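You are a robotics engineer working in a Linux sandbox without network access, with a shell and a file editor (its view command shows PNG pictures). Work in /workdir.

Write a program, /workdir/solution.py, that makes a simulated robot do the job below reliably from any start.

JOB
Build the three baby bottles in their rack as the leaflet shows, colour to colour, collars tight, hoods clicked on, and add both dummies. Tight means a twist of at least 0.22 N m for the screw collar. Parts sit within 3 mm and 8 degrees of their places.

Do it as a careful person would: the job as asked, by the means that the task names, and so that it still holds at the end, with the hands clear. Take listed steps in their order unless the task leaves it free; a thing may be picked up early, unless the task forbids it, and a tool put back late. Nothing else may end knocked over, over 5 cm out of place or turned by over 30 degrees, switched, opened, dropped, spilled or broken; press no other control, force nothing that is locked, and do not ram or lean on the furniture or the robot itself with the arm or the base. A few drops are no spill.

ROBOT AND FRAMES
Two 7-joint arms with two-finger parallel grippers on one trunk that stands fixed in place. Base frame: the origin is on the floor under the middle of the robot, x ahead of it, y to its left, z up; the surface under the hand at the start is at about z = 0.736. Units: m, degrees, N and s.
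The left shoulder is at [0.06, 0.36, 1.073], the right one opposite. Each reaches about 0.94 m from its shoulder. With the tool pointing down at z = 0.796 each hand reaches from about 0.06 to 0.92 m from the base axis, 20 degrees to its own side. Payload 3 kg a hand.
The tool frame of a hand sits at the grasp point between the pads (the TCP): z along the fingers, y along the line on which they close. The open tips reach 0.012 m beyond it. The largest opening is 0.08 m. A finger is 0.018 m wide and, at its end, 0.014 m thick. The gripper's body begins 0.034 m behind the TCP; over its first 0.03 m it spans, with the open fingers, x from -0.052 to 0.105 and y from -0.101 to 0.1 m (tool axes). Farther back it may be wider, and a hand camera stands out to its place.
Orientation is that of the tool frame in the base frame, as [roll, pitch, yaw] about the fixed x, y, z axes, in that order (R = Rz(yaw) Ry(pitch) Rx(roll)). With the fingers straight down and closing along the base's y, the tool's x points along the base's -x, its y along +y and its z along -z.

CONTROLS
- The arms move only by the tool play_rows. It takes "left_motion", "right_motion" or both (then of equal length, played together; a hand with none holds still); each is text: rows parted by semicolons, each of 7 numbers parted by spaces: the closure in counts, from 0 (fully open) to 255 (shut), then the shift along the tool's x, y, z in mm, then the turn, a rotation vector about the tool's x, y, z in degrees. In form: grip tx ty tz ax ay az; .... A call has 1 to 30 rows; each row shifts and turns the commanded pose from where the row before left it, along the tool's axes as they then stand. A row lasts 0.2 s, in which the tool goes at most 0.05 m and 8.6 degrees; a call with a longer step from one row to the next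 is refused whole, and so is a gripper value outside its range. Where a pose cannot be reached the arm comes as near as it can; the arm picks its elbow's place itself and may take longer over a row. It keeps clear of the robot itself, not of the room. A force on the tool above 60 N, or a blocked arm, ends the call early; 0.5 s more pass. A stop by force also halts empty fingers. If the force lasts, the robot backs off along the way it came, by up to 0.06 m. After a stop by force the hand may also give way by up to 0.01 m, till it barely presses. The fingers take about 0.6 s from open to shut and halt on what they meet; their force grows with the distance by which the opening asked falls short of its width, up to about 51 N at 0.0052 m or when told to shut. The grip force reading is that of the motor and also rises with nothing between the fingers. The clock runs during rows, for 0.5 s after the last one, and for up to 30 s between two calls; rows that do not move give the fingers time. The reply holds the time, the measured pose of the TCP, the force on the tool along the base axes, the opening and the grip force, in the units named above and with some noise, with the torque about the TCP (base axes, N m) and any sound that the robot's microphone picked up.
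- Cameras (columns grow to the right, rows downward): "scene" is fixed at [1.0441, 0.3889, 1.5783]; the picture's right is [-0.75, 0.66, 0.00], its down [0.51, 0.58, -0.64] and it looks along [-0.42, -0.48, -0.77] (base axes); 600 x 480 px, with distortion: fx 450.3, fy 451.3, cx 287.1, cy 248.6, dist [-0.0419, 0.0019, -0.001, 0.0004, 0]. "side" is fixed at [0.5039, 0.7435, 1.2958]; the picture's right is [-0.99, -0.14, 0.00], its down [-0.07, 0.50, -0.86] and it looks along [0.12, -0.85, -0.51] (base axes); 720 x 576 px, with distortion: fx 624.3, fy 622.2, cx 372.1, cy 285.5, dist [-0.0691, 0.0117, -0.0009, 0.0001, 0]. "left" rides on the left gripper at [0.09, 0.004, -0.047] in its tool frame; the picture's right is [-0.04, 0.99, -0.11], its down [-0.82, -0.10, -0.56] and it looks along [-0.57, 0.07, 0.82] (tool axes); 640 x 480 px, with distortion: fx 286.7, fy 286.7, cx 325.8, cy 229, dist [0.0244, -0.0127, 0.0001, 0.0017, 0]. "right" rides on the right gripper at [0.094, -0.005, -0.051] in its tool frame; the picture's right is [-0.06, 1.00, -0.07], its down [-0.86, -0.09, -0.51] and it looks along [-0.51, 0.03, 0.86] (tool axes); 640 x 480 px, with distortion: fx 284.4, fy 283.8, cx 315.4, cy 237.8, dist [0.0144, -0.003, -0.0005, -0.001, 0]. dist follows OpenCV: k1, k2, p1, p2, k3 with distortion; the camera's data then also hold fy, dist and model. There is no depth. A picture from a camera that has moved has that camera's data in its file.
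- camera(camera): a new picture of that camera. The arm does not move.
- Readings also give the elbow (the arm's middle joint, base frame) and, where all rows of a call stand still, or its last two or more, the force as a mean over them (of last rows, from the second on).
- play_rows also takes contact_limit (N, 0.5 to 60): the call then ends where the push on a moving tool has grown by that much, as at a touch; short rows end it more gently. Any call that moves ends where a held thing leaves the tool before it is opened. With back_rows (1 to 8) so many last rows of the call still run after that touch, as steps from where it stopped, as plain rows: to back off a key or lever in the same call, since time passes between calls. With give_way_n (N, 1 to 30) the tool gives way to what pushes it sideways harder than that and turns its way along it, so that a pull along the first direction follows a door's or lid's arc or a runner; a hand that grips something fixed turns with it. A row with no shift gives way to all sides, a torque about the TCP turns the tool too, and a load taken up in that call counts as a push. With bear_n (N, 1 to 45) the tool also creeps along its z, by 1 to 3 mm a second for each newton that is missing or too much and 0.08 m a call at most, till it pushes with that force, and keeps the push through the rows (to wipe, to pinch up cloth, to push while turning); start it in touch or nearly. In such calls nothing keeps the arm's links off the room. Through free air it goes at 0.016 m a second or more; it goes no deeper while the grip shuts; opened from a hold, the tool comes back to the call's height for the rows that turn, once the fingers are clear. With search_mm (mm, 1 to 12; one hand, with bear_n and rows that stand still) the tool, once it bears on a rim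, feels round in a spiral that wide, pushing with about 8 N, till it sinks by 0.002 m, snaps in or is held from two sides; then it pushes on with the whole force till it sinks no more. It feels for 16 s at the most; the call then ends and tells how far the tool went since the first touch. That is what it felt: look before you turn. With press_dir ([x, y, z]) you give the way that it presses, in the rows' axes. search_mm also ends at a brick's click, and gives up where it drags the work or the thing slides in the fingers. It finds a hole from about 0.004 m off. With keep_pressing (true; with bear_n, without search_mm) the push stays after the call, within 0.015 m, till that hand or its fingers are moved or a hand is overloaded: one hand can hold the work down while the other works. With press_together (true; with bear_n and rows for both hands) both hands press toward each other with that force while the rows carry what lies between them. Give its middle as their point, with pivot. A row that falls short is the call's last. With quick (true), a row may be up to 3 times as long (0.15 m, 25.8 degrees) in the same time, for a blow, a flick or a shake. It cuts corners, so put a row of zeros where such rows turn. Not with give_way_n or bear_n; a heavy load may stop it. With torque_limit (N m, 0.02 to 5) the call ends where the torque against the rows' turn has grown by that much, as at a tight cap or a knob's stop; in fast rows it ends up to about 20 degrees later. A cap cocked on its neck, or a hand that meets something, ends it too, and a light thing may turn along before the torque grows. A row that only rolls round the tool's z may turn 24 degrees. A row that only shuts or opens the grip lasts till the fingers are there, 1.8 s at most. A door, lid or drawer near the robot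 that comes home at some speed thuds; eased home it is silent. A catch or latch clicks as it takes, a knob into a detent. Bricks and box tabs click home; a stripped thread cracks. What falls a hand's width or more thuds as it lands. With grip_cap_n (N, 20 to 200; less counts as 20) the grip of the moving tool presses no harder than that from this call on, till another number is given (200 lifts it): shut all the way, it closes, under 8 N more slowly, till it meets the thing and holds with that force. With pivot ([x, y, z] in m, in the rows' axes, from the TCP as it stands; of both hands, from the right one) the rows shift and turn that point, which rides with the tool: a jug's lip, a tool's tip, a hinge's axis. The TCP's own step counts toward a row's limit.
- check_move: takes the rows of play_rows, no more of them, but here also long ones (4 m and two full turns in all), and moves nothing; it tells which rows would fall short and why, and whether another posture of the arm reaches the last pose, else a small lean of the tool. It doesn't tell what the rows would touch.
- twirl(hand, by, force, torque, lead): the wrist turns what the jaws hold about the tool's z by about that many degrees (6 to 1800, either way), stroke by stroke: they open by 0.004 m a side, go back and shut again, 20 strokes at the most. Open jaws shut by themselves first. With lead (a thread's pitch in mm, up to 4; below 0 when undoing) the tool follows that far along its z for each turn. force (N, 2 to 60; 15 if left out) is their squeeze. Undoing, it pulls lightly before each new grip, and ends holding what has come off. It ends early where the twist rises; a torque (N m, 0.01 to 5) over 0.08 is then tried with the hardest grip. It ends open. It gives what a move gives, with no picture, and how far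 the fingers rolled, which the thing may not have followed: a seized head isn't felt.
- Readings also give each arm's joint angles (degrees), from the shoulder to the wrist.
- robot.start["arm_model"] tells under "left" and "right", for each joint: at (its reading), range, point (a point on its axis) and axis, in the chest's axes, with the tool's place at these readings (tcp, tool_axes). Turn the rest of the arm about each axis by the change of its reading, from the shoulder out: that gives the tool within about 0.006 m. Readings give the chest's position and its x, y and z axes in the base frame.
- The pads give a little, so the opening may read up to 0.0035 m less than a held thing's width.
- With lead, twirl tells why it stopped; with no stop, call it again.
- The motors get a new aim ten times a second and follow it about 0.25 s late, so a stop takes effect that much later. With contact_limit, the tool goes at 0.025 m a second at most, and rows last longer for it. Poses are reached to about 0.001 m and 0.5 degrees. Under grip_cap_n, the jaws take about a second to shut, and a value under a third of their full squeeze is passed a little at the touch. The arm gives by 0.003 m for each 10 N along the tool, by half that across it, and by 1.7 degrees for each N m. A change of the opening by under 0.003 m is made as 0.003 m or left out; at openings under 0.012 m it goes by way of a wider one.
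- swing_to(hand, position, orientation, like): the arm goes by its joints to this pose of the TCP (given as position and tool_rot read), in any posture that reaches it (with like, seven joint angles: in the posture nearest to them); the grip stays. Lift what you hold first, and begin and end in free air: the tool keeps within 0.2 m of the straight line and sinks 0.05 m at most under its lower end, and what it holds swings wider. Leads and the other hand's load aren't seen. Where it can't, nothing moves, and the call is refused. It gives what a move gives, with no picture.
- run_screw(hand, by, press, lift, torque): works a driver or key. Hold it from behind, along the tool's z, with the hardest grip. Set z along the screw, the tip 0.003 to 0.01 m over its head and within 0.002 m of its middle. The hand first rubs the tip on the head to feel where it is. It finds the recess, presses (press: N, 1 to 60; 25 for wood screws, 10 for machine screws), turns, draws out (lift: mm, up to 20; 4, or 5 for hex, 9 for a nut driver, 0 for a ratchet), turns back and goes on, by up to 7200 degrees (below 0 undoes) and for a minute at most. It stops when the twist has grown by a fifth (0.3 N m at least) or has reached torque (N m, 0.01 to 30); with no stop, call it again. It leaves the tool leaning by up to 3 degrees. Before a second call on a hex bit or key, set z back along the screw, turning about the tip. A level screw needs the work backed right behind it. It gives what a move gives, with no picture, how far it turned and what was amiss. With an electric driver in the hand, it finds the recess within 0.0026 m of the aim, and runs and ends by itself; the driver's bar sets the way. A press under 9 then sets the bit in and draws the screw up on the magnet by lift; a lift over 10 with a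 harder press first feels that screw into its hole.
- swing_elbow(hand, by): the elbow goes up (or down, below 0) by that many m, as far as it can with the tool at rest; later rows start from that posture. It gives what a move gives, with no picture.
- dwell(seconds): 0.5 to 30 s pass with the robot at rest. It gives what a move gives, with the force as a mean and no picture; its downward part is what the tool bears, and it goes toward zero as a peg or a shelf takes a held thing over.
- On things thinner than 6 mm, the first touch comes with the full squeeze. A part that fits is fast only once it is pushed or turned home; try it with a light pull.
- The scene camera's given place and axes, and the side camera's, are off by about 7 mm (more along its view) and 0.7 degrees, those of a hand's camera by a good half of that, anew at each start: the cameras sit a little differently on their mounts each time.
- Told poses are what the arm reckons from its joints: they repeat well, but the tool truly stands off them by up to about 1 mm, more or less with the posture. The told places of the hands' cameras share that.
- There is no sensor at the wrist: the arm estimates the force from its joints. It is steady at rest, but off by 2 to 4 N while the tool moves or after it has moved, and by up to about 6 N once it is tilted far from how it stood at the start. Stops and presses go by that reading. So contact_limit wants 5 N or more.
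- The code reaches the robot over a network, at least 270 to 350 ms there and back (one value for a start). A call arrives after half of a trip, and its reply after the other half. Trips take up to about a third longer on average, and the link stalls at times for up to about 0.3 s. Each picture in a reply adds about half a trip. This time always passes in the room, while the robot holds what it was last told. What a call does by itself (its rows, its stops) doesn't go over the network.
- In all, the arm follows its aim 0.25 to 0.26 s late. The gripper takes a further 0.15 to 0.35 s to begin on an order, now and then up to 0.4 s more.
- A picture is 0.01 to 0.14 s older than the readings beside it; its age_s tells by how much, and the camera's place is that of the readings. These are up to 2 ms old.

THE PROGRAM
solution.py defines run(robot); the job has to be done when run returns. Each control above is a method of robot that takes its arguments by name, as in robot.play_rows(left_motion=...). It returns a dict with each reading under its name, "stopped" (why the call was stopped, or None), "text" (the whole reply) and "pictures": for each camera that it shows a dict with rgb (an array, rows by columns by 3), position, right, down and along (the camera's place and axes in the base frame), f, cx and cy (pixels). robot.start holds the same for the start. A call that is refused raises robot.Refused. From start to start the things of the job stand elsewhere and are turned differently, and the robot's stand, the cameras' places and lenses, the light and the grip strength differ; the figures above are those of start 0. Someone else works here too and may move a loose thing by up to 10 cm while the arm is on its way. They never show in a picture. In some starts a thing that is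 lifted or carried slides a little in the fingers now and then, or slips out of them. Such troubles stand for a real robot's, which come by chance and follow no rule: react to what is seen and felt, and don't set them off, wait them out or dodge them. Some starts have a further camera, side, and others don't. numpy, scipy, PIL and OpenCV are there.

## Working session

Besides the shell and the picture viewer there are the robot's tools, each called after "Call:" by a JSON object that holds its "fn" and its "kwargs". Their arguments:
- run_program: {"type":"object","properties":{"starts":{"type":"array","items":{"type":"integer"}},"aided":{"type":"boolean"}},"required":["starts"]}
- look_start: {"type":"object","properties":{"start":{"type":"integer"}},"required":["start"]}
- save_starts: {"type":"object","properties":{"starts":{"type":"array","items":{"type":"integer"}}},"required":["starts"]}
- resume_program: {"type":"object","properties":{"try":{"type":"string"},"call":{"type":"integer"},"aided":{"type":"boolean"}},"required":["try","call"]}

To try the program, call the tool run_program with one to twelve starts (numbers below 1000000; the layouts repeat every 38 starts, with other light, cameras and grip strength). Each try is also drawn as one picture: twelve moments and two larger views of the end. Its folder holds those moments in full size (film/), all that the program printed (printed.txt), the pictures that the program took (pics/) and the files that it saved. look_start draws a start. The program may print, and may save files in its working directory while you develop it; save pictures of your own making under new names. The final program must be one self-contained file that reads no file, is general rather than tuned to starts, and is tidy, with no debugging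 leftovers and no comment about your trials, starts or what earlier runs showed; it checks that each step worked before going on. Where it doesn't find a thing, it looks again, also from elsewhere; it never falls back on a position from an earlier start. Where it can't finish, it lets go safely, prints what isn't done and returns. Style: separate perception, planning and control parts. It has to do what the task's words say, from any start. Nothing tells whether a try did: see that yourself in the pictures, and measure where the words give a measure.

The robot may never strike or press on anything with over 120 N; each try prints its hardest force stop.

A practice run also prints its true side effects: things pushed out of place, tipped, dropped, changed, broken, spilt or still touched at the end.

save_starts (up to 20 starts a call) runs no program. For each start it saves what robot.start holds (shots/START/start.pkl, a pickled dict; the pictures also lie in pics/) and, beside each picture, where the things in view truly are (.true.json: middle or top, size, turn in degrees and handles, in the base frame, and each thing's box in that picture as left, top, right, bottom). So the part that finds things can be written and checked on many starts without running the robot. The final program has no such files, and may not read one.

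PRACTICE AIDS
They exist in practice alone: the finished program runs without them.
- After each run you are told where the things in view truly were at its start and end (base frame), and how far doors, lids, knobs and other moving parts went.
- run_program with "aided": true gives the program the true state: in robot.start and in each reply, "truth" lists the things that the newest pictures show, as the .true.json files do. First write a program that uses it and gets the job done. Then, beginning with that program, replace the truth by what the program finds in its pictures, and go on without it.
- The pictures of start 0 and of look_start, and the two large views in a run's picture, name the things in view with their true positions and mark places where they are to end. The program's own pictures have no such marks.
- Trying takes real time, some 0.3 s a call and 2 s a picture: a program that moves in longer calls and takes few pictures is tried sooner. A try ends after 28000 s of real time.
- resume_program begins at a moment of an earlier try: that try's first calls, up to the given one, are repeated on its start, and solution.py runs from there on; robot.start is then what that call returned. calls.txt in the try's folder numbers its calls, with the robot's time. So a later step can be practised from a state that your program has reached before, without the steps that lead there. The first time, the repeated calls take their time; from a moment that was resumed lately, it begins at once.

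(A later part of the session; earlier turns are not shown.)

Call:
{"fn": "run_program", "kwargs": {"starts": [0,2,4,10,20,25,30,35], "aided": true}}

```text
start 0: the program ran to its end; ended at 1514 s after 732 calls; force stops 0; side effects: none; picture: runs/023_start0/film.png
truly, at the start (base frame, m): bottle rack middle [0.717, -0.033, 0.754], turned -124.0 degrees; baby bottle middle [0.643, 0.313, 0.788], turned -97.0 degrees; air vent middle [0.76, -0.448, 0.766], turned -80.0 degrees; bottle teat middle [0.808, 0.25, 0.754], turned -89.0 degrees; baby bottle middle [0.844, 0.171, 0.788], turned -22.0 degrees; air vent middle [0.47, -0.152, 0.766], turned 136.0 degrees; bottle teat middle [0.6, 0.147, 0.754], turned -129.0 degrees; baby bottle middle [0.53, 0.232, 0.788], turned -140.0 degrees; air vent middle [0.493, -0.406, 0.766], turned -17.0 degrees; bottle teat middle [0.466, -0.031, 0.754], turned 137.0 degrees; baby dummy middle [0.827, -0.481, 0.757], turned -109.0 degrees; baby dummy middle [0.638, -0.545, 0.757], turned 145.0 degrees; screw collar middle [0.551, -0.016, 0.748], turned -108.0 degrees; bottle hood middle [0.442, -0.29, 0.756], turned -34.0 degrees; screw collar middle [0.503, -0.333, 0.748], turned -106.0 degrees; bottle hood middle [0.466, 0.036, 0.756], turned 176.0 degrees
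truly, at the end (base frame, m): bottle rack middle [0.719, -0.033, 0.754], turned -124.0 degrees; baby bottle middle [0.787, 0.029, 0.795], turned -62.0 degrees; air vent middle [0.737, -0.044, 0.833], turned -22.0 degrees; bottle teat middle [0.788, 0.029, 0.87], turned -60.0 degrees; baby bottle middle [0.737, -0.044, 0.795], turned -27.0 degrees; air vent middle [0.788, 0.028, 0.833], turned -151.0 degrees; bottle teat middle [0.737, -0.044, 0.87], turned -103.0 degrees; baby bottle middle [0.685, -0.118, 0.795], turned -115.0 degrees; air vent middle [0.685, -0.117, 0.833], turned 79.0 degrees; bottle teat middle [0.686, -0.117, 0.87], turned 76.0 degrees; baby dummy middle [0.717, 0.023, 0.767], turned -161.0 degrees; baby dummy middle [0.667, -0.051, 0.767], turned 46.0 degrees; screw collar middle [0.787, 0.029, 0.848], turned -111.0 degrees; bottle hood middle [0.787, 0.029, 0.874], turned 17.0 degrees; screw collar middle [0.737, -0.044, 0.848], turned -120.0 degrees; bottle hood middle [0.474, -0.104, 0.757], turned -126.0 degrees
Not done: the hood at the green ring.
setbacks 10 twists 0.30 0.33 0.28 0.44 0.23 0.47

start 2: the program ran to its end; ended at 1155 s after 584 calls; force stops 0; side effects: none; picture: runs/023_start2/film.png
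truly, at the start (base frame, m): bottle rack middle [0.603, -0.128, 0.756], turned -100.0 degrees; baby bottle middle [0.483, -0.018, 0.793], turned 78.0 degrees; air vent middle [0.334, -0.348, 0.769], turned 56.0 degrees; bottle teat middle [0.471, 0.144, 0.756], turned 140.0 degrees; baby bottle middle [0.47, -0.13, 0.793], turned -26.0 degrees; air vent middle [0.647, -0.313, 0.777], turned 88.0 degrees; bottle teat middle [0.658, 0.063, 0.756], turned -72.0 degrees; baby bottle middle [0.831, 0.14, 0.793], turned -84.0 degrees; air vent middle [0.458, -0.25, 0.769], turned 152.0 degrees; bottle teat middle [0.688, 0.322, 0.756], turned 71.0 degrees; baby dummy middle [0.522, -0.332, 0.759], turned 29.0 degrees; baby dummy middle [0.497, -0.64, 0.759], turned -165.0 degrees; screw collar middle [0.718, -0.174, 0.75], turned -86.0 degrees; bottle hood middle [0.389, -0.251, 0.758], turned 178.0 degrees; screw collar middle [0.525, -0.489, 0.75], turned 110.0 degrees; bottle hood middle [0.446, -0.469, 0.758], turned 151.0 degrees
truly, at the end (base frame, m): bottle rack middle [0.605, -0.128, 0.756], turned -101.0 degrees; baby bottle middle [0.646, -0.039, 0.8], turned 157.0 degrees; air vent middle [0.61, -0.225, 0.84], turned -127.0 degrees; bottle teat middle [0.645, -0.038, 0.879], turned -169.0 degrees; baby bottle middle [0.627, -0.132, 0.8], turned 77.0 degrees; air vent middle [0.626, -0.132, 0.84], turned 172.0 degrees; baby bottle middle [0.61, -0.225, 0.8], turned -92.0 degrees; air vent middle [0.646, -0.038, 0.84], turned -114.0 degrees; bottle teat middle [0.61, -0.225, 0.879], turned 117.0 degrees; baby dummy middle [0.563, -0.169, 0.77], turned 109.0 degrees; baby dummy middle [0.58, -0.075, 0.77], turned 45.0 degrees; screw collar middle [0.646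, -0.039, 0.856], turned -113.0 degrees; bottle hood middle [0.646, -0.039, 0.883], turned -152.0 degrees; screw collar middle [0.627, -0.132, 0.856], turned 148.0 degrees; bottle hood middle [0.627, -0.132, 0.883], turned -139.0 degrees; screw collar middle [0.61, -0.225, 0.856], turned 61.0 degrees
All three bottles are built and both dummies are in.
setbacks 1 twists 0.37 0.30 0.24 0.32 0.26 0.30

start 4: the program ran to its end; ended at 1473 s after 675 calls; force stops 0; side effects: none; picture: runs/023_start4/film.png
truly, at the start (base frame, m): bottle rack middle [0.664, 0.034, 0.755], turned -85.0 degrees; baby bottle middle [0.621, 0.406, 0.791], turned -125.0 degrees; air vent middle [0.935, -0.282, 0.768], turned -165.0 degrees; bottle teat middle [0.715, 0.464, 0.756], turned 102.0 degrees; baby bottle middle [0.705, 0.258, 0.791], turned 92.0 degrees; air vent middle [0.642, -0.344, 0.768], turned 107.0 degrees; bottle teat middle [0.554, 0.228, 0.756], turned 122.0 degrees; baby bottle middle [0.795, 0.221, 0.791], turned 146.0 degrees; air vent middle [0.699, -0.165, 0.768], turned 55.0 degrees; bottle teat middle [0.707, 0.534, 0.756], turned 32.0 degrees; baby dummy middle [0.829, -0.358, 0.754], turned 150.0 degrees; baby dummy middle [0.733, -0.451, 0.759], turned -157.0 degrees; screw collar middle [0.799, -0.031, 0.75], turned -165.0 degrees; bottle hood middle [0.458, -0.108, 0.757], turned -105.0 degrees; screw collar middle [0.582, -0.437, 0.75], turned 149.0 degrees; bottle hood middle [0.516, 0.078, 0.757], turned -50.0 degrees
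truly, at the end (base frame, m): bottle rack middle [0.666, 0.04, 0.755], turned -85.0 degrees; baby bottle middle [0.678, 0.133, 0.798], turned -14.0 degrees; air vent middle [0.695, -0.05, 0.836], turned 133.0 degrees; bottle teat middle [0.688, 0.043, 0.874], turned -129.0 degrees; baby bottle middle [0.688, 0.042, 0.798], turned -151.0 degrees; air vent middle [0.679, 0.134, 0.836], turned -85.0 degrees; bottle teat middle [0.679, 0.133, 0.874], turned -118.0 degrees; baby bottle middle [0.695, -0.049, 0.798], turned -74.0 degrees; air vent middle [0.688, 0.042, 0.836], turned -148.0 degrees; bottle teat middle [0.695, -0.05, 0.874], turned 161.0 degrees; baby dummy middle [0.636, -0.008, 0.769], turned -178.0 degrees; baby dummy middle [0.629, 0.084, 0.769], turned -171.0 degrees; screw collar middle [0.678, 0.133, 0.852], turned 134.0 degrees; bottle hood middle [0.615, 0.046, 0.764], turned -88.0 degrees; screw collar middle [0.688, 0.042, 0.852], turned 120.0 degrees; bottle hood middle [0.688, 0.042, 0.878], turned -50.0 degrees
Not done: the hood at the blue ring.
setbacks 12 twists 0.33 0.28 0.45 0.33

start 10: the program ran to its end; ended at 1297 s after 616 calls; force stops 0; side effects: none; picture: runs/023_start10/film.png
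truly, at the start (base frame, m): bottle rack middle [0.593, -0.122, 0.749], turned -99.0 degrees; baby bottle middle [0.738, 0.193, 0.781], turned -150.0 degrees; air vent middle [0.486, -0.414, 0.76], turned 91.0 degrees; bottle teat middle [0.715, -0.069, 0.749], turned 130.0 degrees; baby bottle middle [0.788, 0.28, 0.781], turned -176.0 degrees; air vent middle [0.74, -0.326, 0.76], turned 48.0 degrees; bottle teat middle [0.507, 0.398, 0.749], turned 30.0 degrees; baby bottle middle [0.596, 0.195, 0.781], turned 160.0 degrees; air vent middle [0.565, -0.318, 0.743], turned -83.0 degrees; bottle teat middle [0.521, 0.194, 0.749], turned -92.0 degrees; baby dummy middle [0.685, -0.454, 0.752], turned 116.0 degrees; baby dummy middle [0.361, -0.486, 0.752], turned -103.0 degrees; screw collar middle [0.402, -0.408, 0.744], turned -82.0 degrees; bottle hood middle [0.387, -0.259, 0.751], turned -46.0 degrees; screw collar middle [0.704, -0.536, 0.744], turned 95.0 degrees; bottle hood middle [0.396, -0.109, 0.751], turned -17.0 degrees
truly, at the end (base frame, m): bottle rack middle [0.597, -0.122, 0.749], turned -99.0 degrees; baby bottle middle [0.63, -0.042, 0.788], turned -52.0 degrees; air vent middle [0.617, -0.125, 0.823], turned -137.0 degrees; bottle teat middle [0.617, -0.125, 0.858], turned 40.0 degrees; baby bottle middle [0.617, -0.125, 0.788], turned -129.0 degrees; air vent middle [0.63, -0.042, 0.823], turned -166.0 degrees; bottle teat middle [0.603, -0.208, 0.858], turned -41.0 degrees; baby bottle middle [0.603, -0.208, 0.788], turned -156.0 degrees; air vent middle [0.603, -0.208, 0.823], turned -126.0 degrees; bottle teat middle [0.63, -0.042, 0.858], turned -18.0 degrees; baby dummy middle [0.573, -0.076, 0.761], turned 86.0 degrees; baby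 dummy middle [0.56, -0.158, 0.761], turned 92.0 degrees; screw collar middle [0.63, -0.042, 0.838], turned -64.0 degrees; bottle hood middle [0.63, -0.042, 0.862], turned -31.0 degrees; screw collar middle [0.617, -0.125, 0.838], turned -7.0 degrees; bottle hood middle [0.617, -0.125, 0.862], turned 34.0 degrees
All three bottles are built and both dummies are in.
setbacks 4 twists 0.50 0.24 0.29 0.12 0.35

start 20: the program ran to its end; ended at 1300 s after 620 calls; force stops 0; side effects: none; picture: runs/023_start20/film.png
truly, at the start (base frame, m): bottle rack middle [0.793, 0.134, 0.754], turned 103.0 degrees; baby bottle middle [0.586, 0.224, 0.791], turned 18.0 degrees; air vent middle [0.68, -0.202, 0.767], turned -72.0 degrees; bottle teat middle [0.559, 0.086, 0.755], turned -101.0 degrees; baby bottle middle [0.655, 0.087, 0.791], turned -167.0 degrees; air vent middle [0.951, -0.258, 0.767], turned 72.0 degrees; bottle teat middle [0.693, 0.315, 0.755], turned 80.0 degrees; baby bottle middle [0.691, 0.511, 0.791], turned -68.0 degrees; air vent middle [0.873, -0.041, 0.767], turned -114.0 degrees; bottle teat middle [0.494, 0.42, 0.755], turned -161.0 degrees; baby dummy middle [0.792, -0.437, 0.758], turned -166.0 degrees; baby dummy middle [0.917, -0.373, 0.758], turned -4.0 degrees; screw collar middle [0.651, -0.065, 0.748], turned 13.0 degrees; bottle hood middle [0.748, -0.193, 0.756], turned -153.0 degrees; screw collar middle [0.64, -0.275, 0.748], turned 96.0 degrees; bottle hood middle [0.726, -0.069, 0.756], turned 98.0 degrees
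truly, at the end (base frame, m): bottle rack middle [0.755, 0.148, 0.754], turned 103.0 degrees; baby bottle middle [0.755, 0.052, 0.798], turned -104.0 degrees; air vent middle [0.754, 0.053, 0.837], turned -175.0 degrees; bottle teat middle [0.755, 0.053, 0.876], turned 141.0 degrees; baby bottle middle [0.733, 0.142, 0.798], turned 116.0 degrees; air vent middle [0.713, 0.236, 0.837], turned -32.0 degrees; baby bottle middle [0.713, 0.235, 0.798], turned 160.0 degrees; air vent middle [0.733, 0.142, 0.837], turned -165.0 degrees; bottle teat middle [0.733, 0.141, 0.876], turned 58.0 degrees; baby dummy middle [0.8, 0.11, 0.768], turned 135.0 degrees; baby dummy middle [0.777, 0.202, 0.768], turned 117.0 degrees; screw collar middle [0.755, 0.052, 0.854], turned -35.0 degrees; bottle hood middle [0.755, 0.052, 0.881], turned -153.0 degrees; screw collar middle [0.733, 0.142, 0.854], turned -53.0 degrees; bottle hood middle [0.733, 0.142, 0.881], turned 130.0 degrees; screw collar middle [0.713, 0.235, 0.854], turned 47.0 degrees
All three bottles are built and both dummies are in.
setbacks 0 twists 0.38 0.20 0.21 0.33 0.36

start 25: the program ran to its end; ended at 1017 s after 510 calls; force stops 0; side effects: none; picture: runs/023_start25/film.png
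truly, at the start (base frame, m): bottle rack middle [0.593, 0.279, 0.764], turned -171.0 degrees; baby bottle middle [0.454, 0.373, 0.798], turned -25.0 degrees; air vent middle [0.573, -0.028, 0.776], turned 36.0 degrees; bottle teat middle [0.52, 0.64, 0.765], turned 19.0 degrees; baby bottle middle [0.559, 0.573, 0.798], turned 110.0 degrees; air vent middle [0.81, 0.177, 0.776], turned -65.0 degrees; bottle teat middle [0.664, 0.514, 0.765], turned 174.0 degrees; baby bottle middle [0.795, 0.575, 0.798], turned -92.0 degrees; air vent middle [0.819, -0.242, 0.776], turned -54.0 degrees; bottle teat middle [0.541, 0.375, 0.765], turned 143.0 degrees; baby dummy middle [0.873, 0.095, 0.768], turned 94.0 degrees; baby dummy middle [0.757, -0.159, 0.768], turned 56.0 degrees; screw collar middle [0.589, -0.181, 0.759], turned 118.0 degrees; bottle hood middle [0.732, -0.089, 0.766], turned -37.0 degrees; screw collar middle [0.845, -0.31, 0.759], turned 172.0 degrees; bottle hood middle [0.66, -0.133, 0.766], turned 144.0 degrees
truly, at the end (base frame, m): bottle rack middle [0.593, 0.279, 0.764], turned -171.0 degrees; baby bottle middle [0.684, 0.273, 0.805], turned -165.0 degrees; air vent middle [0.685, 0.272, 0.842], turned -62.0 degrees; bottle teat middle [0.598, 0.258, 0.878], turned -146.0 degrees; baby bottle middle [0.598, 0.259, 0.805], turned -53.0 degrees; air vent middle [0.598, 0.259, 0.842], turned 164.0 degrees; bottle teat middle [0.685, 0.272, 0.878], turned 22.0 degrees; baby bottle middle [0.511, 0.246, 0.805], turned 111.0 degrees; air vent middle [0.511, 0.246, 0.842], turned -143.0 degrees; baby dummy middle [0.546, 0.304, 0.777], turned 14.0 degrees; baby dummy middle [0.632, 0.318, 0.777], turned 16.0 degrees; screw collar middle [0.684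, 0.273, 0.857], turned 130.0 degrees; bottle hood middle [0.684, 0.273, 0.882], turned 124.0 degrees; screw collar middle [0.598, 0.259, 0.857], turned 141.0 degrees; bottle hood middle [0.598, 0.259, 0.882], turned 174.0 degrees; screw collar middle [0.511, 0.246, 0.857], turned -164.0 degrees
All three bottles are built and both dummies are in.
setbacks 0 twists 0.42 0.35 0.38

start 30: the program ran to its end; ended at 1045 s after 542 calls; force stops 0; side effects: none; picture: runs/023_start30/film.png
truly, at the start (base frame, m): bottle rack middle [0.727, 0.035, 0.757], turned 42.0 degrees; baby bottle middle [0.484, 0.233, 0.792], turned 58.0 degrees; air vent middle [0.682, -0.133, 0.77], turned -155.0 degrees; bottle teat middle [0.749, 0.23, 0.758], turned -174.0 degrees; baby bottle middle [0.614, 0.294, 0.792], turned -16.0 degrees; air vent middle [0.526, -0.226, 0.77], turned -110.0 degrees; bottle teat middle [0.816, 0.263, 0.758], turned 104.0 degrees; baby bottle middle [0.716, 0.364, 0.792], turned -81.0 degrees; air vent middle [0.762, -0.244, 0.775], turned 22.0 degrees; bottle teat middle [0.678, 0.47, 0.758], turned -72.0 degrees; baby dummy middle [0.673, -0.519, 0.761], turned -119.0 degrees; baby dummy middle [0.925, -0.2, 0.761], turned 47.0 degrees; screw collar middle [0.462, -0.346, 0.752], turned -1.0 degrees; bottle hood middle [0.552, -0.297, 0.759], turned -158.0 degrees; screw collar middle [0.598, -0.429, 0.752], turned -149.0 degrees; bottle hood middle [0.646, -0.286, 0.759], turned -154.0 degrees
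truly, at the end (base frame, m): bottle rack middle [0.728, 0.036, 0.757], turned 42.0 degrees; baby bottle middle [0.648, -0.007, 0.799], turned -143.0 degrees; air vent middle [0.716, 0.052, 0.836], turned -45.0 degrees; baby bottle middle [0.715, 0.052, 0.799], turned 65.0 degrees; air vent middle [0.647, -0.006, 0.836], turned 74.0 degrees; baby bottle middle [0.781, 0.11, 0.799], turned 67.0 degrees; air vent middle [0.781, 0.11, 0.836], turned -1.0 degrees; bottle teat middle [0.716, 0.053, 0.873], turned -9.0 degrees; baby dummy middle [0.717, -0.018, 0.771], turned -149.0 degrees; baby dummy middle [0.783, 0.042, 0.771], turned 158.0 degrees; screw collar middle [0.648, -0.007, 0.851], turned 92.0 degrees; bottle hood middle [0.648, -0.007, 0.877], turned -129.0 degrees; screw collar middle [0.715, 0.052, 0.851], turned -173.0 degrees; bottle hood middle [0.715, 0.052, 0.877], turned -114.0 degrees; screw collar middle [0.781, 0.11, 0.851], turned -72.0 degrees; bottle hood middle [0.781, 0.11, 0.877], turned -14.0 degrees
All three bottles are built and both dummies are in.
setbacks 0 twists 0.35 0.25 0.47 0.33

start 35: the program ran to its end; ended at 1352 s after 694 calls; force stops 0; side effects: none; picture: runs/023_start35/film.png
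truly, at the start (base frame, m): bottle rack middle [0.584, 0.256, 0.761], turned 97.0 degrees; baby bottle middle [0.373, 0.25, 0.795], turned -108.0 degrees; air vent middle [0.791, -0.076, 0.773], turned -100.0 degrees; bottle teat middle [0.46, 0.639, 0.762], turned 133.0 degrees; baby bottle middle [0.527, 0.508, 0.795], turned -92.0 degrees; air vent middle [0.561, -0.054, 0.773], turned 18.0 degrees; bottle teat middle [0.494, 0.429, 0.762], turned 12.0 degrees; baby bottle middle [0.325, 0.492, 0.795], turned -42.0 degrees; air vent middle [0.411, -0.02, 0.773], turned 121.0 degrees; bottle teat middle [0.466, 0.118, 0.762], turned -43.0 degrees; baby dummy middle [0.758, -0.201, 0.76], turned 29.0 degrees; baby dummy middle [0.872, -0.183, 0.765], turned 37.0 degrees; screw collar middle [0.558, -0.18, 0.756], turned -134.0 degrees; bottle hood middle [0.485, -0.008, 0.763], turned -34.0 degrees; screw collar middle [0.766, -0.359, 0.756], turned 54.0 degrees; bottle hood middle [0.525, -0.354, 0.763], turned 45.0 degrees
truly, at the end (base frame, m): bottle rack middle [0.587, 0.257, 0.761], turned 97.0 degrees; baby bottle middle [0.579, 0.167, 0.802], turned -53.0 degrees; air vent middle [0.556, 0.341, 0.838], turned 108.0 degrees; baby bottle middle [0.567, 0.255, 0.802], turned -73.0 degrees; air vent middle [0.578, 0.167, 0.838], turned 113.0 degrees; bottle teat middle [0.556, 0.341, 0.874], turned -1.0 degrees; baby bottle middle [0.556, 0.341, 0.802], turned -101.0 degrees; air vent middle [0.568, 0.255, 0.838], turned -143.0 degrees; bottle teat middle [0.568, 0.255, 0.874], turned -16.0 degrees; baby dummy middle [0.614, 0.304, 0.774], turned -163.0 degrees; baby dummy middle [0.625, 0.218, 0.774], turned -94.0 degrees; screw collar middle [0.579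, 0.167, 0.854], turned -92.0 degrees; bottle hood middle [0.579, 0.167, 0.878], turned -14.0 degrees; screw collar middle [0.567, 0.255, 0.854], turned 35.0 degrees; bottle hood middle [0.567, 0.255, 0.878], turned -84.0 degrees; screw collar middle [0.556, 0.341, 0.854], turned 9.0 degrees
All three bottles are built and both dummies are in.
setbacks 2 twists 0.28 0.23 0.28 0.34 0.31 0.43
```

```bash
cd /workdir; ls runs | tail -12; wc -l src/*.py; cut -c1-200 runs/023_start0/notes.txt | head -300
```

```text
019_start35
020_start25
021_start20
022_start25
023_start0
023_start10
023_start2
023_start20
023_start25
023_start30
023_start35
023_start4
   80 src/p0_head.py
  224 src/p1a_shapes.py
  310 src/p1b_view.py
  282 src/p1c_find.py
   83 src/p2a_arm.py
  317 src/p2b_plan.py
  181 src/p3_hand.py
  347 src/p4_job.py
 1824 total
  41 rack [716.9 -33.4 754.0] 1.00 0.60
  90    >> None left hand out of reach, approached as far as the arm can: row 1
  90  ELBOW [-9.2 34.8 38.5 102.8 -6.8 37.9 -53.1] [16.6 28.7 9.6 102.3 18.4 39.3 -68.7]
  94 found dummy [637.1 -543.9 758.1] 0.00 0.69
  94 found yellow hood [807.4 -356.5 754.3] 0.00 0.65
  94 found blue hood [441.1 -289.6 755.6] 0.00 0.63
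  94 found green collar [502.6 -332.7 748.9] 0.00 0.63
  94 found dummy [825.8 -480.0 757.9] 0.00 0.61
  94 found vent [492.7 -405.5 767.9] 0.00 0.59
  94 found green bottle [844.4 170.3 789.8] 0.00 0.59
  94 found blue bottle [643.9 313.2 788.8] 0.00 0.57
  94 found blue collar [551.9 -15.9 748.9] 0.00 0.56
  94 found yellow collar [579.7 76.9 748.2] 0.00 0.55
  94 found vent [758.4 -447.4 767.1] 0.00 0.54
  94 found green hood [465.9 36.2 755.3] 0.00 0.54
  94 found teat [466.6 -30.8 754.7] 0.00 0.53
  94 found teat [808.3 250.0 754.3] 0.00 0.48
  94 found teat [599.9 146.9 754.4] 0.00 0.47
  94 found yellow bottle [530.1 232.1 788.9] 0.00 0.45
  94 found vent [470.7 -151.3 767.8] 0.00 0.44
  94 shift 44.0
  94 the bottle at the blue ring left 3.18 lean -5
 114  track blue bottle [0.3 -0.9 -0.8] 0.00 0.61
 121  grip 33.5 35.0 [1.6 -0.7 1.4]
 127  held blue bottle [-0.1 -0.4 -0.4] [0.0 -0.3] 0.47 true[1.8 0.6 -0.3] t0
 127  rack [-0.5 0.8 -0.4 0.0] 0.59
 130  held blue bottle [-0.0 0.0 0.0] [0.0 -0.1] 0.51 true[2.3 0.3 -0.5] t0
 130  rack [-0.1 -0.1 -0.2 0.1] 0.60
 133  down [0.7 -0.2 0.5] [-0.2 1.8 3.5] 33.5 
 137  rack [-0.2 -0.2 0.3 -0.1] 0.52
 137  sight blue bottle [0.4 -0.2 -0.1] 0.14 0.58 true[-0.2 1.0 -0.1] t0
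 137 the bottle at the green ring left 5.87 lean -5
 140  track green bottle [0.4 -0.6 -1.1] 0.00 0.63
 146  grip 33.8 35.0 [-0.8 2.4 -1.1]
 152  held green bottle [-0.1 -1.3 0.0] [0.0 -0.0] 0.54 true[1.1 0.1 0.4] t1
 152  rack [0.9 0.4 -0.4 -0.0] 0.57
 155  held green bottle [-0.1 -0.2 0.1] [0.0 -0.1] 0.57 true[1.2 0.7 -0.4] t0
 155  rack [0.1 -0.1 -0.1 0.0] 0.58
 159  down [0.6 -0.6 1.1] [-1.1 0.5 5.3] 33.8 
 163  rack [-0.2 0.1 0.1 0.0] 0.48
 163  sight green bottle [0.5 -0.4 0.4] 0.21 0.62 true[-0.6 1.5 -0.1] t0
 163 the bottle at the yellow ring left 4.77 lean 0
 166  track yellow bottle [0.8 -0.9 -0.6] 0.00 0.62
 176  grip 33.5 35.0 [1.3 0.0 0.0]
 183  held yellow bottle [-0.1 -1.2 -0.1] [0.0 -0.0] 0.64 true[1.5 0.2 -0.3] t0
 183  rack [0.2 -0.1 0.0 -0.1] 0.60
 187  held yellow bottle [-0.0 -0.0 0.0] [0.0 -0.0] 0.67 true[1.2 0.4 -0.7] t0
 187  rack [0.1 -0.0 0.0 0.0] 0.58
 190  down [0.6 0.2 0.5] [1.2 1.2 4.0] 33.5 
 194  rack [-0.0 -0.0 -0.0 -0.0] 0.43
 194  sight yellow bottle [0.4 0.0 0.3] 0.08 0.46 true[-0.5 0.5 -0.2] t0
 194 the vent at the blue ring left 2.64 lean -5
 197  track vent [-0.3 -0.7 -0.3] 0.00 0.36
 203  grip 12.0 12.6 [0.2 -0.7 -0.4]
 209  held vent [0.1 -0.7 1.0] [-0.0 0.0] 0.50 true[0.2 0.7 0.7] t0
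 209  rack [-1.0 -0.1 0.4 0.1] 0.58
 209  aim bottle [-0.2 0.4 0.0] 0.53 0.60 true[0.7 0.3 0.1] t0
 212  held vent [0.0 -0.0 0.1] [0.0 -0.0] 0.49 true[0.5 0.5 0.6] t0
 212  rack [0.0 0.0 0.1 0.0] 0.58
 212  aim bottle [-0.2 0.3 0.0] 0.56 0.60 true[0.8 0.4 0.2] t0
 218  down [-0.3 0.1 0.2] [0.1 -0.8 3.5] 12.0 
 221  rack [0.1 -0.1 0.1 0.0] 0.58
 221  sight vent [0.8 0.4 -0.1] 0.38 0.43 true[-0.5 0.6 -0.0] t0
 221 the vent at the green ring right 3.12 lean 0
 233  track vent [-0.0 -0.7 0.1] 0.00 0.50
 240  grip 12.0 12.6 [-1.3 -1.2 1.4]
 246  held vent [0.0 -1.0 -0.2] [-0.0 0.0] 0.45 true[-0.8 -0.0 1.8] t1
 246  rack [0.6 -0.9 0.3 0.0] 0.62
 246  aim bottle [-1.0 -0.2 -0.0] 0.57 0.59 true[0.2 -0.3 0.6] t0
 248  held vent [-0.0 -0.0 -0.0] [-0.0 0.0] 0.44 true[-1.1 0.4 1.4] t0
 248  rack [-0.0 0.1 0.1 -0.0] 0.63
 248  aim bottle [-1.1 -0.2 -0.0] 0.60 0.61 true[0.3 -0.2 0.7] t0
 254  down [-0.2 0.8 0.6] [0.1 -0.6 4.1] 12.0 
 257  rack [0.2 0.0 -0.1 0.0] 0.61
 257  sight vent [0.2 0.5 0.7] 0.16 0.47 true[0.6 1.1 -1.1] t0
 257 the vent at the yellow ring right 5.53 lean 10
 262  track vent [-0.4 -0.9 -0.1] 0.00 0.60
 268  grip 11.8 12.6 [0.0 -1.0 0.8]
 271    >> None right hand out of reach, approached as far as the arm can: row 1
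 271  ELBOW [25.0 8.9 -30.2 143.0 6.7 39.5 -7.1] [25.0 9.0 -30.2 142.9 6.8 39.5 -7.2]
 275  held vent [-0.1 -1.0 0.6] [-0.0 -0.0] 0.40 true[-1.1 0.2 0.7] t0
 275  rack [0.2 0.1 0.3 0.0] 0.61
 275  aim bottle [-1.2 0.1 -0.2] 0.34 0.53 true[0.6 -0.3 0.9] t0
 278  held vent [-0.0 -0.1 0.0] [0.0 0.0] 0.41 true[-0.4 -0.0 1.0] t0
 278  rack [0.0 -0.0 0.1 -0.0] 0.63
 278  aim bottle [-1.3 0.1 -0.2] 0.36 0.54 true[0.6 -0.3 1.0] t0
 284  down [0.6 -0.5 0.2] [-0.5 -0.8 2.6] 11.8 
 287  rack [0.1 -0.1 0.0 0.0] 0.60
 287  sight vent [-0.5 0.6 1.5] 0.10 0.47 true[1.1 0.8 -2.2] t0
 287 the teat at the blue ring left 5.40 lean -5
 299  track teat [-0.1 0.1 0.3] 0.00 0.43
 307  grip 18.0 25.0 [0.0 2.1 1.9]
 311  held teat [-0.0 -0.6 -0.1] [-0.0 -0.0] 0.36 true[0.3 -0.1 0.6] t0
 311  rack [-1.4 0.6 -0.5 -0.1] 0.57
 311  aim vent [0.3 0.6 -0.0] 0.40 0.41 true[0.1 -0.1 0.3] t0
 314  held teat [-0.0 0.0 0.1] [-0.0 -0.0] 0.38 true[-0.3 0.5 0.9] t0
 314  rack [0.1 0.1 -0.0 0.0] 0.56
 314  aim vent [0.2 0.5 -0.0] 0.38 0.41 true[0.4 0.1 0.3] t0
 322  down [0.0 0.2 0.1] [1.8 1.5 0.8] 24.3 
 325  rack [0.1 0.0 0.0 -0.0] 0.59
 325  sight teat [-0.0 1.5 -0.1] 1.86 0.42 true[0.2 -0.6 0.2] t0
 325 the teat at the green ring left 6.13 lean 0
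 328  track teat [-0.2 0.4 0.1] 0.00 0.48
 338  grip 17.7 25.0 [0.5 -0.2 1.2]
 343  held teat [0.0 -0.6 1.3] [0.0 -0.0] 0.39 true[0.3 0.1 1.5] t0
 343  rack [0.7 0.1 -0.7 -0.0] 0.54
 343  aim vent [0.5 0.4 -0.0] 0.40 0.40 true[1.3 0.6 -0.4] t0
 346  held teat [0.0 -0.1 0.4] [0.0 -0.0] 0.36 true[0.1 0.3 0.3] t0
 346  rack [-0.1 -0.1 -0.2 0.0] 0.56
 346  aim vent [0.4 0.4 -0.0] 0.38 0.40 true[1.3 0.5 -0.5] t0
 354  down [-0.3 0.4 1.0] [2.2 0.8 2.6] 23.2 
 357  rack [-0.1 0.1 -0.1 -0.0] 0.54
 357  sight teat [-1.0 1.8 1.4] 0.46 0.44 true[0.9 -0.9 -0.4] t0
 357 the teat at the yellow ring left 9.15 lean 5
 361  track teat [-0.1 -0.0 0.1] 0.00 0.40
 371  grip 17.5 25.0 [-1.7 -1.3 0.4]
 377  held teat [-0.0 -0.6 0.3] [0.0 -0.0] 0.36 true[-0.2 0.4 0.7] t0
 377  rack [0.4 -0.1 -0.1 0.1] 0.57
 377  aim vent [0.1 -1.7 0.0] 0.40 0.40 true[0.5 0.2 -0.6] t0
 382  held teat [-0.0 -0.0 0.1] [0.0 -0.0] 0.34 true[0.3 0.0 0.2] t0
 382  rack [-0.3 -0.1 0.2 -0.0] 0.57
 382  aim vent [0.2 -1.6 0.0] 0.43 0.45 true[0.3 0.4 -0.4] t0
 391  down [0.9 -0.2 -0.3] [1.0 0.8 1.7] 24.0 
 394  rack [0.1 0.1 -0.3 -0.0] 0.58
 394  sight teat [0.7 1.4 1.1] 1.39 0.44 true[-0.8 -0.0 0.1] t0
 394 the collar at the blue ring left 6.02 lean -5
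 399  track blue collar [-0.7 0.1 -0.9] 0.00 0.58
 409  grip 42.5 44.5 [-0.4 0.9 1.2]
 415  held blue collar [-0.0 -0.7 -0.1] [-0.0 -0.0] 0.53 true[0.8 -0.1 0.0] t0
 415  rack [-0.7 0.2 0.8 0.1] 0.57
 415  aim bottle [-0.3 0.2 0.0] 0.53 0.59 true[1.2 0.3 0.1] t0
 419  held blue collar [-0.0 0.0 -0.0] [-0.0 -0.0] 0.52 true[0.8 0.3 0.0] t0
 419  rack [-0.0 -0.0 0.0 -0.0] 0.56
 419  aim bottle [-0.3 0.1 0.0] 0.55 0.58 true[1.3 0.3 0.2] t0
 425  down [-0.2 -0.0 -0.6] [1.5 1.0 0.7] 42.5 
 428  rack [-0.1 -0.3 0.0 -0.0] 0.56
 428  sight blue collar [0.5 -0.2 -1.0] 0.71 0.55 true[-0.3 1.0 0.4] t0
 433  rack [0.3 0.2 -0.2 -0.1] 0.63
 433  aim bottle [-1.6 -0.2 -0.0] 0.61 0.68 true[0.8 1.1 0.1] t0
 433  sight blue collar [0.9 0.4 -0.6] 0.89 0.60 true[-0.7 0.9 0.3] t0
 445  run 240 5.64 5.32 2.62 36.9 b -106 rel 151 dz 55
 459  run 240 2.97 2.82 -0.48 36.9 b -111 rel 25 dz 54
 473  run 240 0.30 0.22 -0.08 36.9 b 10 rel 25 dz 54
 507  twist 0.30 [19, 16, 19, 17, 18, -13, 0, 39, 30, 28, 22] [0, -17, -9, -22] 9.96 43.6 3.88 -0.60 b -14 rel 49 dz 53
 533  twist 0.33 [11, 39, 40, 32, 34, 31, 32, 31, 30, 39, 32] [0, 6, -7, 2] 11.6 53.3 3.99 -0.60 b -62 rel 49 dz 53
 534 the collar at the green ring right 11.3 lean 10
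 546  track green collar [0.4 -0.9 -0.2] 0.00 0.62
 553  grip 43.5 44.5 [-0.1 -0.3 1.2]
 559  held green collar [-0.1 -0.8 0.3] [-0.0 0.0] 0.44 true[0.1 0.3 1.0] t0
 559  rack [0.1 0.4 0.6 -0.6] 0.57
 559  aim bottle [-1.2 -0.5 -0.2] 0.59 0.62 true[0.9 -0.3 0.9] t0
 564  held green collar [-0.0 -0.0 0.0] [-0.0 0.0] 0.44 true[-0.1 -0.1 0.6] t0
 564  rack [0.2 -0.0 0.2 -0.0] 0.60
 564  aim bottle [-1.2 -0.6 -0.2] 0.60 0.63 true[0.8 -0.4 1.1] t0
 573  down [-0.4 -0.3 -0.8] [0.1 -2.1 2.2] 43.2 
 576  rack [-0.2 -0.1 -0.2 0.0] 0.53
 576  sight green collar [-0.5 0.7 -1.5] 1.12 0.60 true[0.4 -0.7 0.5] t0
 581  rack [0.1 -0.5 0.1 0.1] 0.51
 581  aim bottle [-1.3 -0.5 0.0] 0.62 0.68 true[1.6 0.9 0.8] t0
 581  sight green collar [-0.8 0.5 -0.3] 0.57 0.48 true[1.2 -0.7 -0.7] t0
 592  run 240 5.93 6.10 2.70 36.9 b -67 rel 199 dz 56
 605  run 240 3.26 3.40 0.40 36.7 b -74 rel 71 dz 54
 620  run 240 0.60 -0.10 -1.00 36.7 b 50 rel 74 dz 54
 653  twist 0.28 [28, 4, 22, 28, 39, 35, 35, 44, 50, 44, 35] [5, 8, 12, 11] 8.53 42.3 4.64 -1.00 b 21 rel 93 dz 53
 680  twist 0.44 [28, 19, 27, 38, 54, 57, 60, 56, 55, 61, 63] [2, 3, 19, 11] 7.95 51.0 4.41 -0.70 b -27 rel 93 dz 53
 681 the collar at the yellow ring right 0.22 lean 0
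 687  track yellow collar [0.2 0.2 0.3] 0.00 0.53
 697  grip 43.7 44.5 [-1.5 -1.1 2.0]
 702  held yellow collar [-0.0 -0.8 0.1] [-0.0 -0.0] 0.35 
 702  rack [0.8 0.1 0.2 -0.0] 0.57
 702  aim bottle [-1.4 0.4 -0.0] 0.46 0.57 true[0.5 -1.2 1.0] t0
 706  held yellow collar [-0.0 -0.0 0.0] [-0.0 -0.0] 0.37 
 706  rack [-0.1 0.2 0.1 -0.1] 0.58
 706  aim bottle [-1.5 0.3 -0.0] 0.49 0.60 true[0.6 -1.0 1.0] t0
 716  down [0.9 0.6 -0.9] [-0.4 -0.5 2.2] 43.7 
 719  rack [0.0 0.4 -0.2 0.0] 0.46
 719  sight yellow collar [-0.0 0.5 -0.4] 0.81 0.55 
 725  rack [-0.3 -0.4 -0.4 0.1] 0.50
 725  aim bottle [-0.7 -1.0 -0.0] 0.41 0.67 true[0.6 0.8 0.5] t0
 725  sight yellow collar [-0.4 1.2 -0.0] 0.25 0.27 
 736  run 240 6.21 6.04 3.04 37.7 b -162
 751  run 240 3.55 3.74 0.64 37.7 b -169
 766  run 240 0.88 0.64 -0.36 37.7 b -43
 800  twist 0.23 [27, 40, 40, 43, 42, 27, 40, 49, 38, 42, 44] [20, 22, 19, 11] 11.6 44.4 3.34 -1.70 b -67
 828  twist 0.47 [40, 28, 44, 40, 54, 67, 53, 48, 53, 56, 56] [1, 18, 8, -6] 13.1 49.8 2.65 -1.20 b -114
 830 the hood at the blue ring left 8.10 lean -5
 831    >> None right hand out of reach, approached as far as the arm can: row 1
 831  ELBOW [-5.4 35.1 30.9 98.2 -21.7 53.0 -165.7] [2.8 32.7 21.1 98.6 -14.4 51.6 -170.1]
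 846  track blue hood [0.5 -0.7 -0.7] 0.00 0.55
 854  grip 41.5 44.5 [0.0 1.2 -0.2]
 862  held blue hood [0.0 -0.7 0.2] [-0.0 -0.0] 0.51 true[0.4 0.2 -1.2] t0
 862  rack [-1.5 1.5 -0.1 -0.2] 0.57
 862  aim collar [-0.9 -0.4 0.1] 0.49 0.53 true[1.3 0.4 0.2] t0
 864  held blue hood [0.0 -0.0 -0.0] [-0.0 -0.0] 0.55 true[0.3 0.6 -0.5] t0
 864  rack [-0.1 -0.2 -0.3 -0.0] 0.59
 864  aim collar [-0.9 -0.4 0.1] 0.53 0.56 true[1.2 0.4 -0.0] t0
 872  down [0.6 -0.6 0.8] [1.4 3.2 4.5] 43.5 
 876  rack [0.2 0.1 0.1 0.0] 0.59
 876  sight blue hood [0.3 -0.7 0.9] 0.31 0.48 true[0.5 1.0 0.8] t0
 886    >> None heard: snap
 886  press [1.7 -0.2 2.3] [-2.2 2.6 20.7] heard: snap
 887 the hood at the green ring left 10.3 lean -5
 897    >> None left hand out of reach, approached as far as the arm can: row 1
 897  ELBOW [1.2 28.3 35.4 128.3 -27.1 36.6 -157.3] [8.9 26.0 28.1 128.9 -20.5 35.0 -161.8]
 897  track green hood [0.7 -0.3 -0.4] 0.00 0.46
 907  grip 41.5 44.5 [0.7 2.4 -0.2]
 913    >> stopped in row 15 (left hand): the held thing left the tool; the commanded pose is now the measured  heard: thud
 914 PRINT Setback with the hood at the green ring: the part slipped out of the fingers.
 929  rack [0.3 -0.1 -0.1 0.0] 0.55
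 929  track yellow hood [0.1 0.1 0.6] 0.00 0.60
 929  sight green hood [0.7 0.3 -0.1] 1.47 0.07 
 929  sight yellow collar [0.3 0.9 0.5] 0.59 0.52 
 929  sight green collar [0.9 0.4 0.6] 1.60 0.53 true[-0.1 0.8 -0.7] t0
 929 found green hood [685.2 51.3 758.1] 89.0 0.53
 929 RELAY hood left 343.1 120 [479.0 -106.5 758.6] 100.0
 940  track green hood [0.2 -0.0 0.1] 88.7 0.49
 948  grip 41.3 44.5 [1.8 0.3 1.9]
 956  held green hood [0.6 -0.6 0.4] [-0.0 -0.0] 0.51 true[0.7 0.1 -0.1] t101
 963  set down [-0.3 -0.3 -0.6] [-1.7 2.2 1.4]
 967  track green hood [-4.0 1.9 -0.1] 92.0 0.29
 967 the hood at the green ring right 77.8 lean -44
 982    >> None right hand out of reach, approached as far as the arm can: row 1
 982  ELBOW [10.5 30.6 35.7 128.7 -74.1 70.1 -25.2] [15.3 28.9 30.6 128.8 -72.1 67.6 -26.0]
 982  track green hood [1.1 -1.1 0.4] 97.5 0.15
 982 PRINT Setback with the hood at the green ring: the part is not where it was.
 987    >> None right hand out of reach, approached as far as the arm can: row 1
 987  ELBOW [13.6 21.0 32.9 131.1 -66.9 67.7 -31.5] [33.5 18.2 12.3 131.6 -61.6 62.0 -34.0]
1001  rack [0.4 -0.9 0.0 -0.0] 0.58
1048  rack [-0.1 0.2 0.3 0.0] 0.51
1048  track dummy [-0.3 0.0 -0.0] 0.00 0.67
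1048  track dummy [-0.5 0.1 0.0] 0.00 0.65
1048  track yellow hood [-1.0 -0.5 0.4] 0.00 0.64
1048  sight green hood [0.3 0.5 0.6] 2.64 0.09 
1048  sight blue hood [0.6 -0.6 -0.5] 0.80 0.49 true[1.3 0.0 0.9] t0
1048  sight yellow collar [0.2 0.5 0.9] 0.72 0.44 
1048  sight green collar [1.1 0.6 0.3] 0.66 0.53 true[0.5 0.5 -0.8] t0
1048 PRINT Setback with the hood at the green ring: the part is nowhere to be seen.
1066  rack [-0.1 0.5 -0.5 0.0] 0.58
1066  sight green hood [-0.1 1.2 -0.1] 2.05 0.06 
1066  sight yellow collar [0.2 1.1 0.3] 0.79 0.48 
1066  sight green collar [0.8 1.1 0.7] 0.44 0.54 true[0.3 0.3 -0.6] t0
1109  rack [-0.3 -0.4 0.5 -0.1] 0.52
1109  track dummy [0.5 -0.1 0.2] 0.00 0.69
1109  track dummy [0.6 -0.3 -0.1] 0.00 0.74
1109  track yellow hood [0.6 0.0 0.2] 0.00 0.62
1109  sight green hood [0.4 0.7 1.0] 1.38 0.07 
1109  sight blue hood [0.5 -0.7 -0.3] 0.96 0.45 true[1.1 -0.0 0.7] t0
1109  sight yellow collar [0.3 0.3 1.6] 0.59 0.39 
1109  sight green collar [0.6 0.5 0.9] 1.12 0.55 true[0.7 0.4 -1.4] t0
1109 found green hood [471.5 -98.1 759.5] 94.3 0.31
1109 the hood at the green ring right 80.7 lean -44
1118  track green hood [0.1 -1.4 -0.1] 97.3 0.15
1118 PRINT Setback with the hood at the green ring: the part is not where it was.
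1136  rack [0.9 -0.8 -0.1 0.1] 0.57
1180  rack [-0.7 0.8 0.3 -0.0] 0.53
1180  track dummy [-0.1 0.2 0.2] 0.00 0.68
1180  track dummy [-0.3 0.3 0.1] 0.00 0.73
1180  track yellow hood [-0.1 0.1 0.1] 0.00 0.65
1180  sight green hood [0.3 1.3 0.3] 2.71 0.07 
1180  sight blue hood [0.8 -0.8 -0.6] 1.25 0.45 true[0.9 0.2 0.9] t0
1180  sight yellow collar [0.1 0.7 0.8] 1.03 0.48 
1180  sight green collar [0.8 0.6 0.7] 2.72 0.57 true[0.6 0.5 -1.3] t0
1180 found green hood [474.1 -103.0 755.8] 0.00 0.30
1180 the hood at the green ring left 6.41 lean 0
1188  track green hood [0.2 -1.9 -0.0] 0.00 0.10
1188 PRINT Setback with the hood at the green ring: the part is not where it was.
1197    >> None left hand out of reach, approached as far as the arm can: row 1
1197  ELBOW [10.2 41.1 37.0 83.3 -10.1 77.5 -133.5] [15.1 39.0 30.1 83.4 -5.4 77.1 -136.1]
1199    >> None left hand out of reach, approached as far as the arm can: row 1
1199  ELBOW [15.1 39.0 30.1 83.4 -5.4 77.1 -136.1] [22.9 36.7 19.6 83.6 1.3 76.8 -139.9]
1210  rack [0.9 -0.1 0.3 -0.0] 0.54
1210 the hood at the yellow ring right 8.14 lean 0
1223  track yellow hood [0.7 -0.3 -0.1] 0.00 0.67
1231  grip 41.3 44.5 [0.6 0.0 1.7]
1235  held yellow hood [0.0 -1.0 0.0] [-0.0 -0.1] 0.52 
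1235  rack [-0.7 -0.4 0.1 0.1] 0.55
1235  aim collar [-1.1 -0.1 0.0] 0.47 0.59 
1237  held yellow hood [0.0 -0.0 -0.0] [-0.0 -0.1] 0.49 
1237  rack [-0.1 0.1 -0.1 -0.0] 0.58
1237  aim collar [-1.1 -0.1 0.0] 0.45 0.55 
1246  down [0.3 0.0 0.9] [1.0 -1.1 1.7] 43.5 
1249  rack [0.1 0.2 -0.1 -0.0] 0.46
1249  sight yellow hood [0.2 0.3 1.4] 0.92 0.57 
1256    >> None heard: snap
1256  press [1.8 0.5 1.2] [-2.3 -1.4 20.3] heard: snap
1258 dummy 1 right 30.2 lean -10
1264  track dummy [1.0 -0.5 -0.0] 0.00 0.67
1271  grip 15.8 16.5 [-0.8 -0.6 1.2]
1279  held dummy [-2.8 -0.9 -1.1] [-1.8 0.1] 0.30 true[0.8 0.8 -0.4] t1
1279  rack [-0.2 -0.6 -0.4 0.0] 0.57
1283  held dummy [0.0 -0.0 0.0] [0.0 -0.0] 0.38 true[0.7 1.2 -0.6] t3
1283  rack [0.3 0.3 -0.2 0.0] 0.55
1291  down [0.6 0.1 0.3] [-0.2 -0.8 3.0] 15.5 
1294  rack [-0.3 -0.3 0.3 0.0] 0.48
1294  sight dummy [0.3 -0.1 -0.0] 1.91 0.52 true[0.7 0.4 -0.4] t0
1294 dummy 2 right 33.5 lean -5
1301  track dummy [1.0 -0.9 -0.0] 0.00 0.70
1309  grip 15.8 16.5 [0.7 -1.3 1.2]
1317  held dummy [0.1 -1.0 0.6] [0.0 0.0] 0.32 true[-0.7 1.1 0.8] t1
1317  rack [0.1 -0.0 -0.2 0.0] 0.55
```

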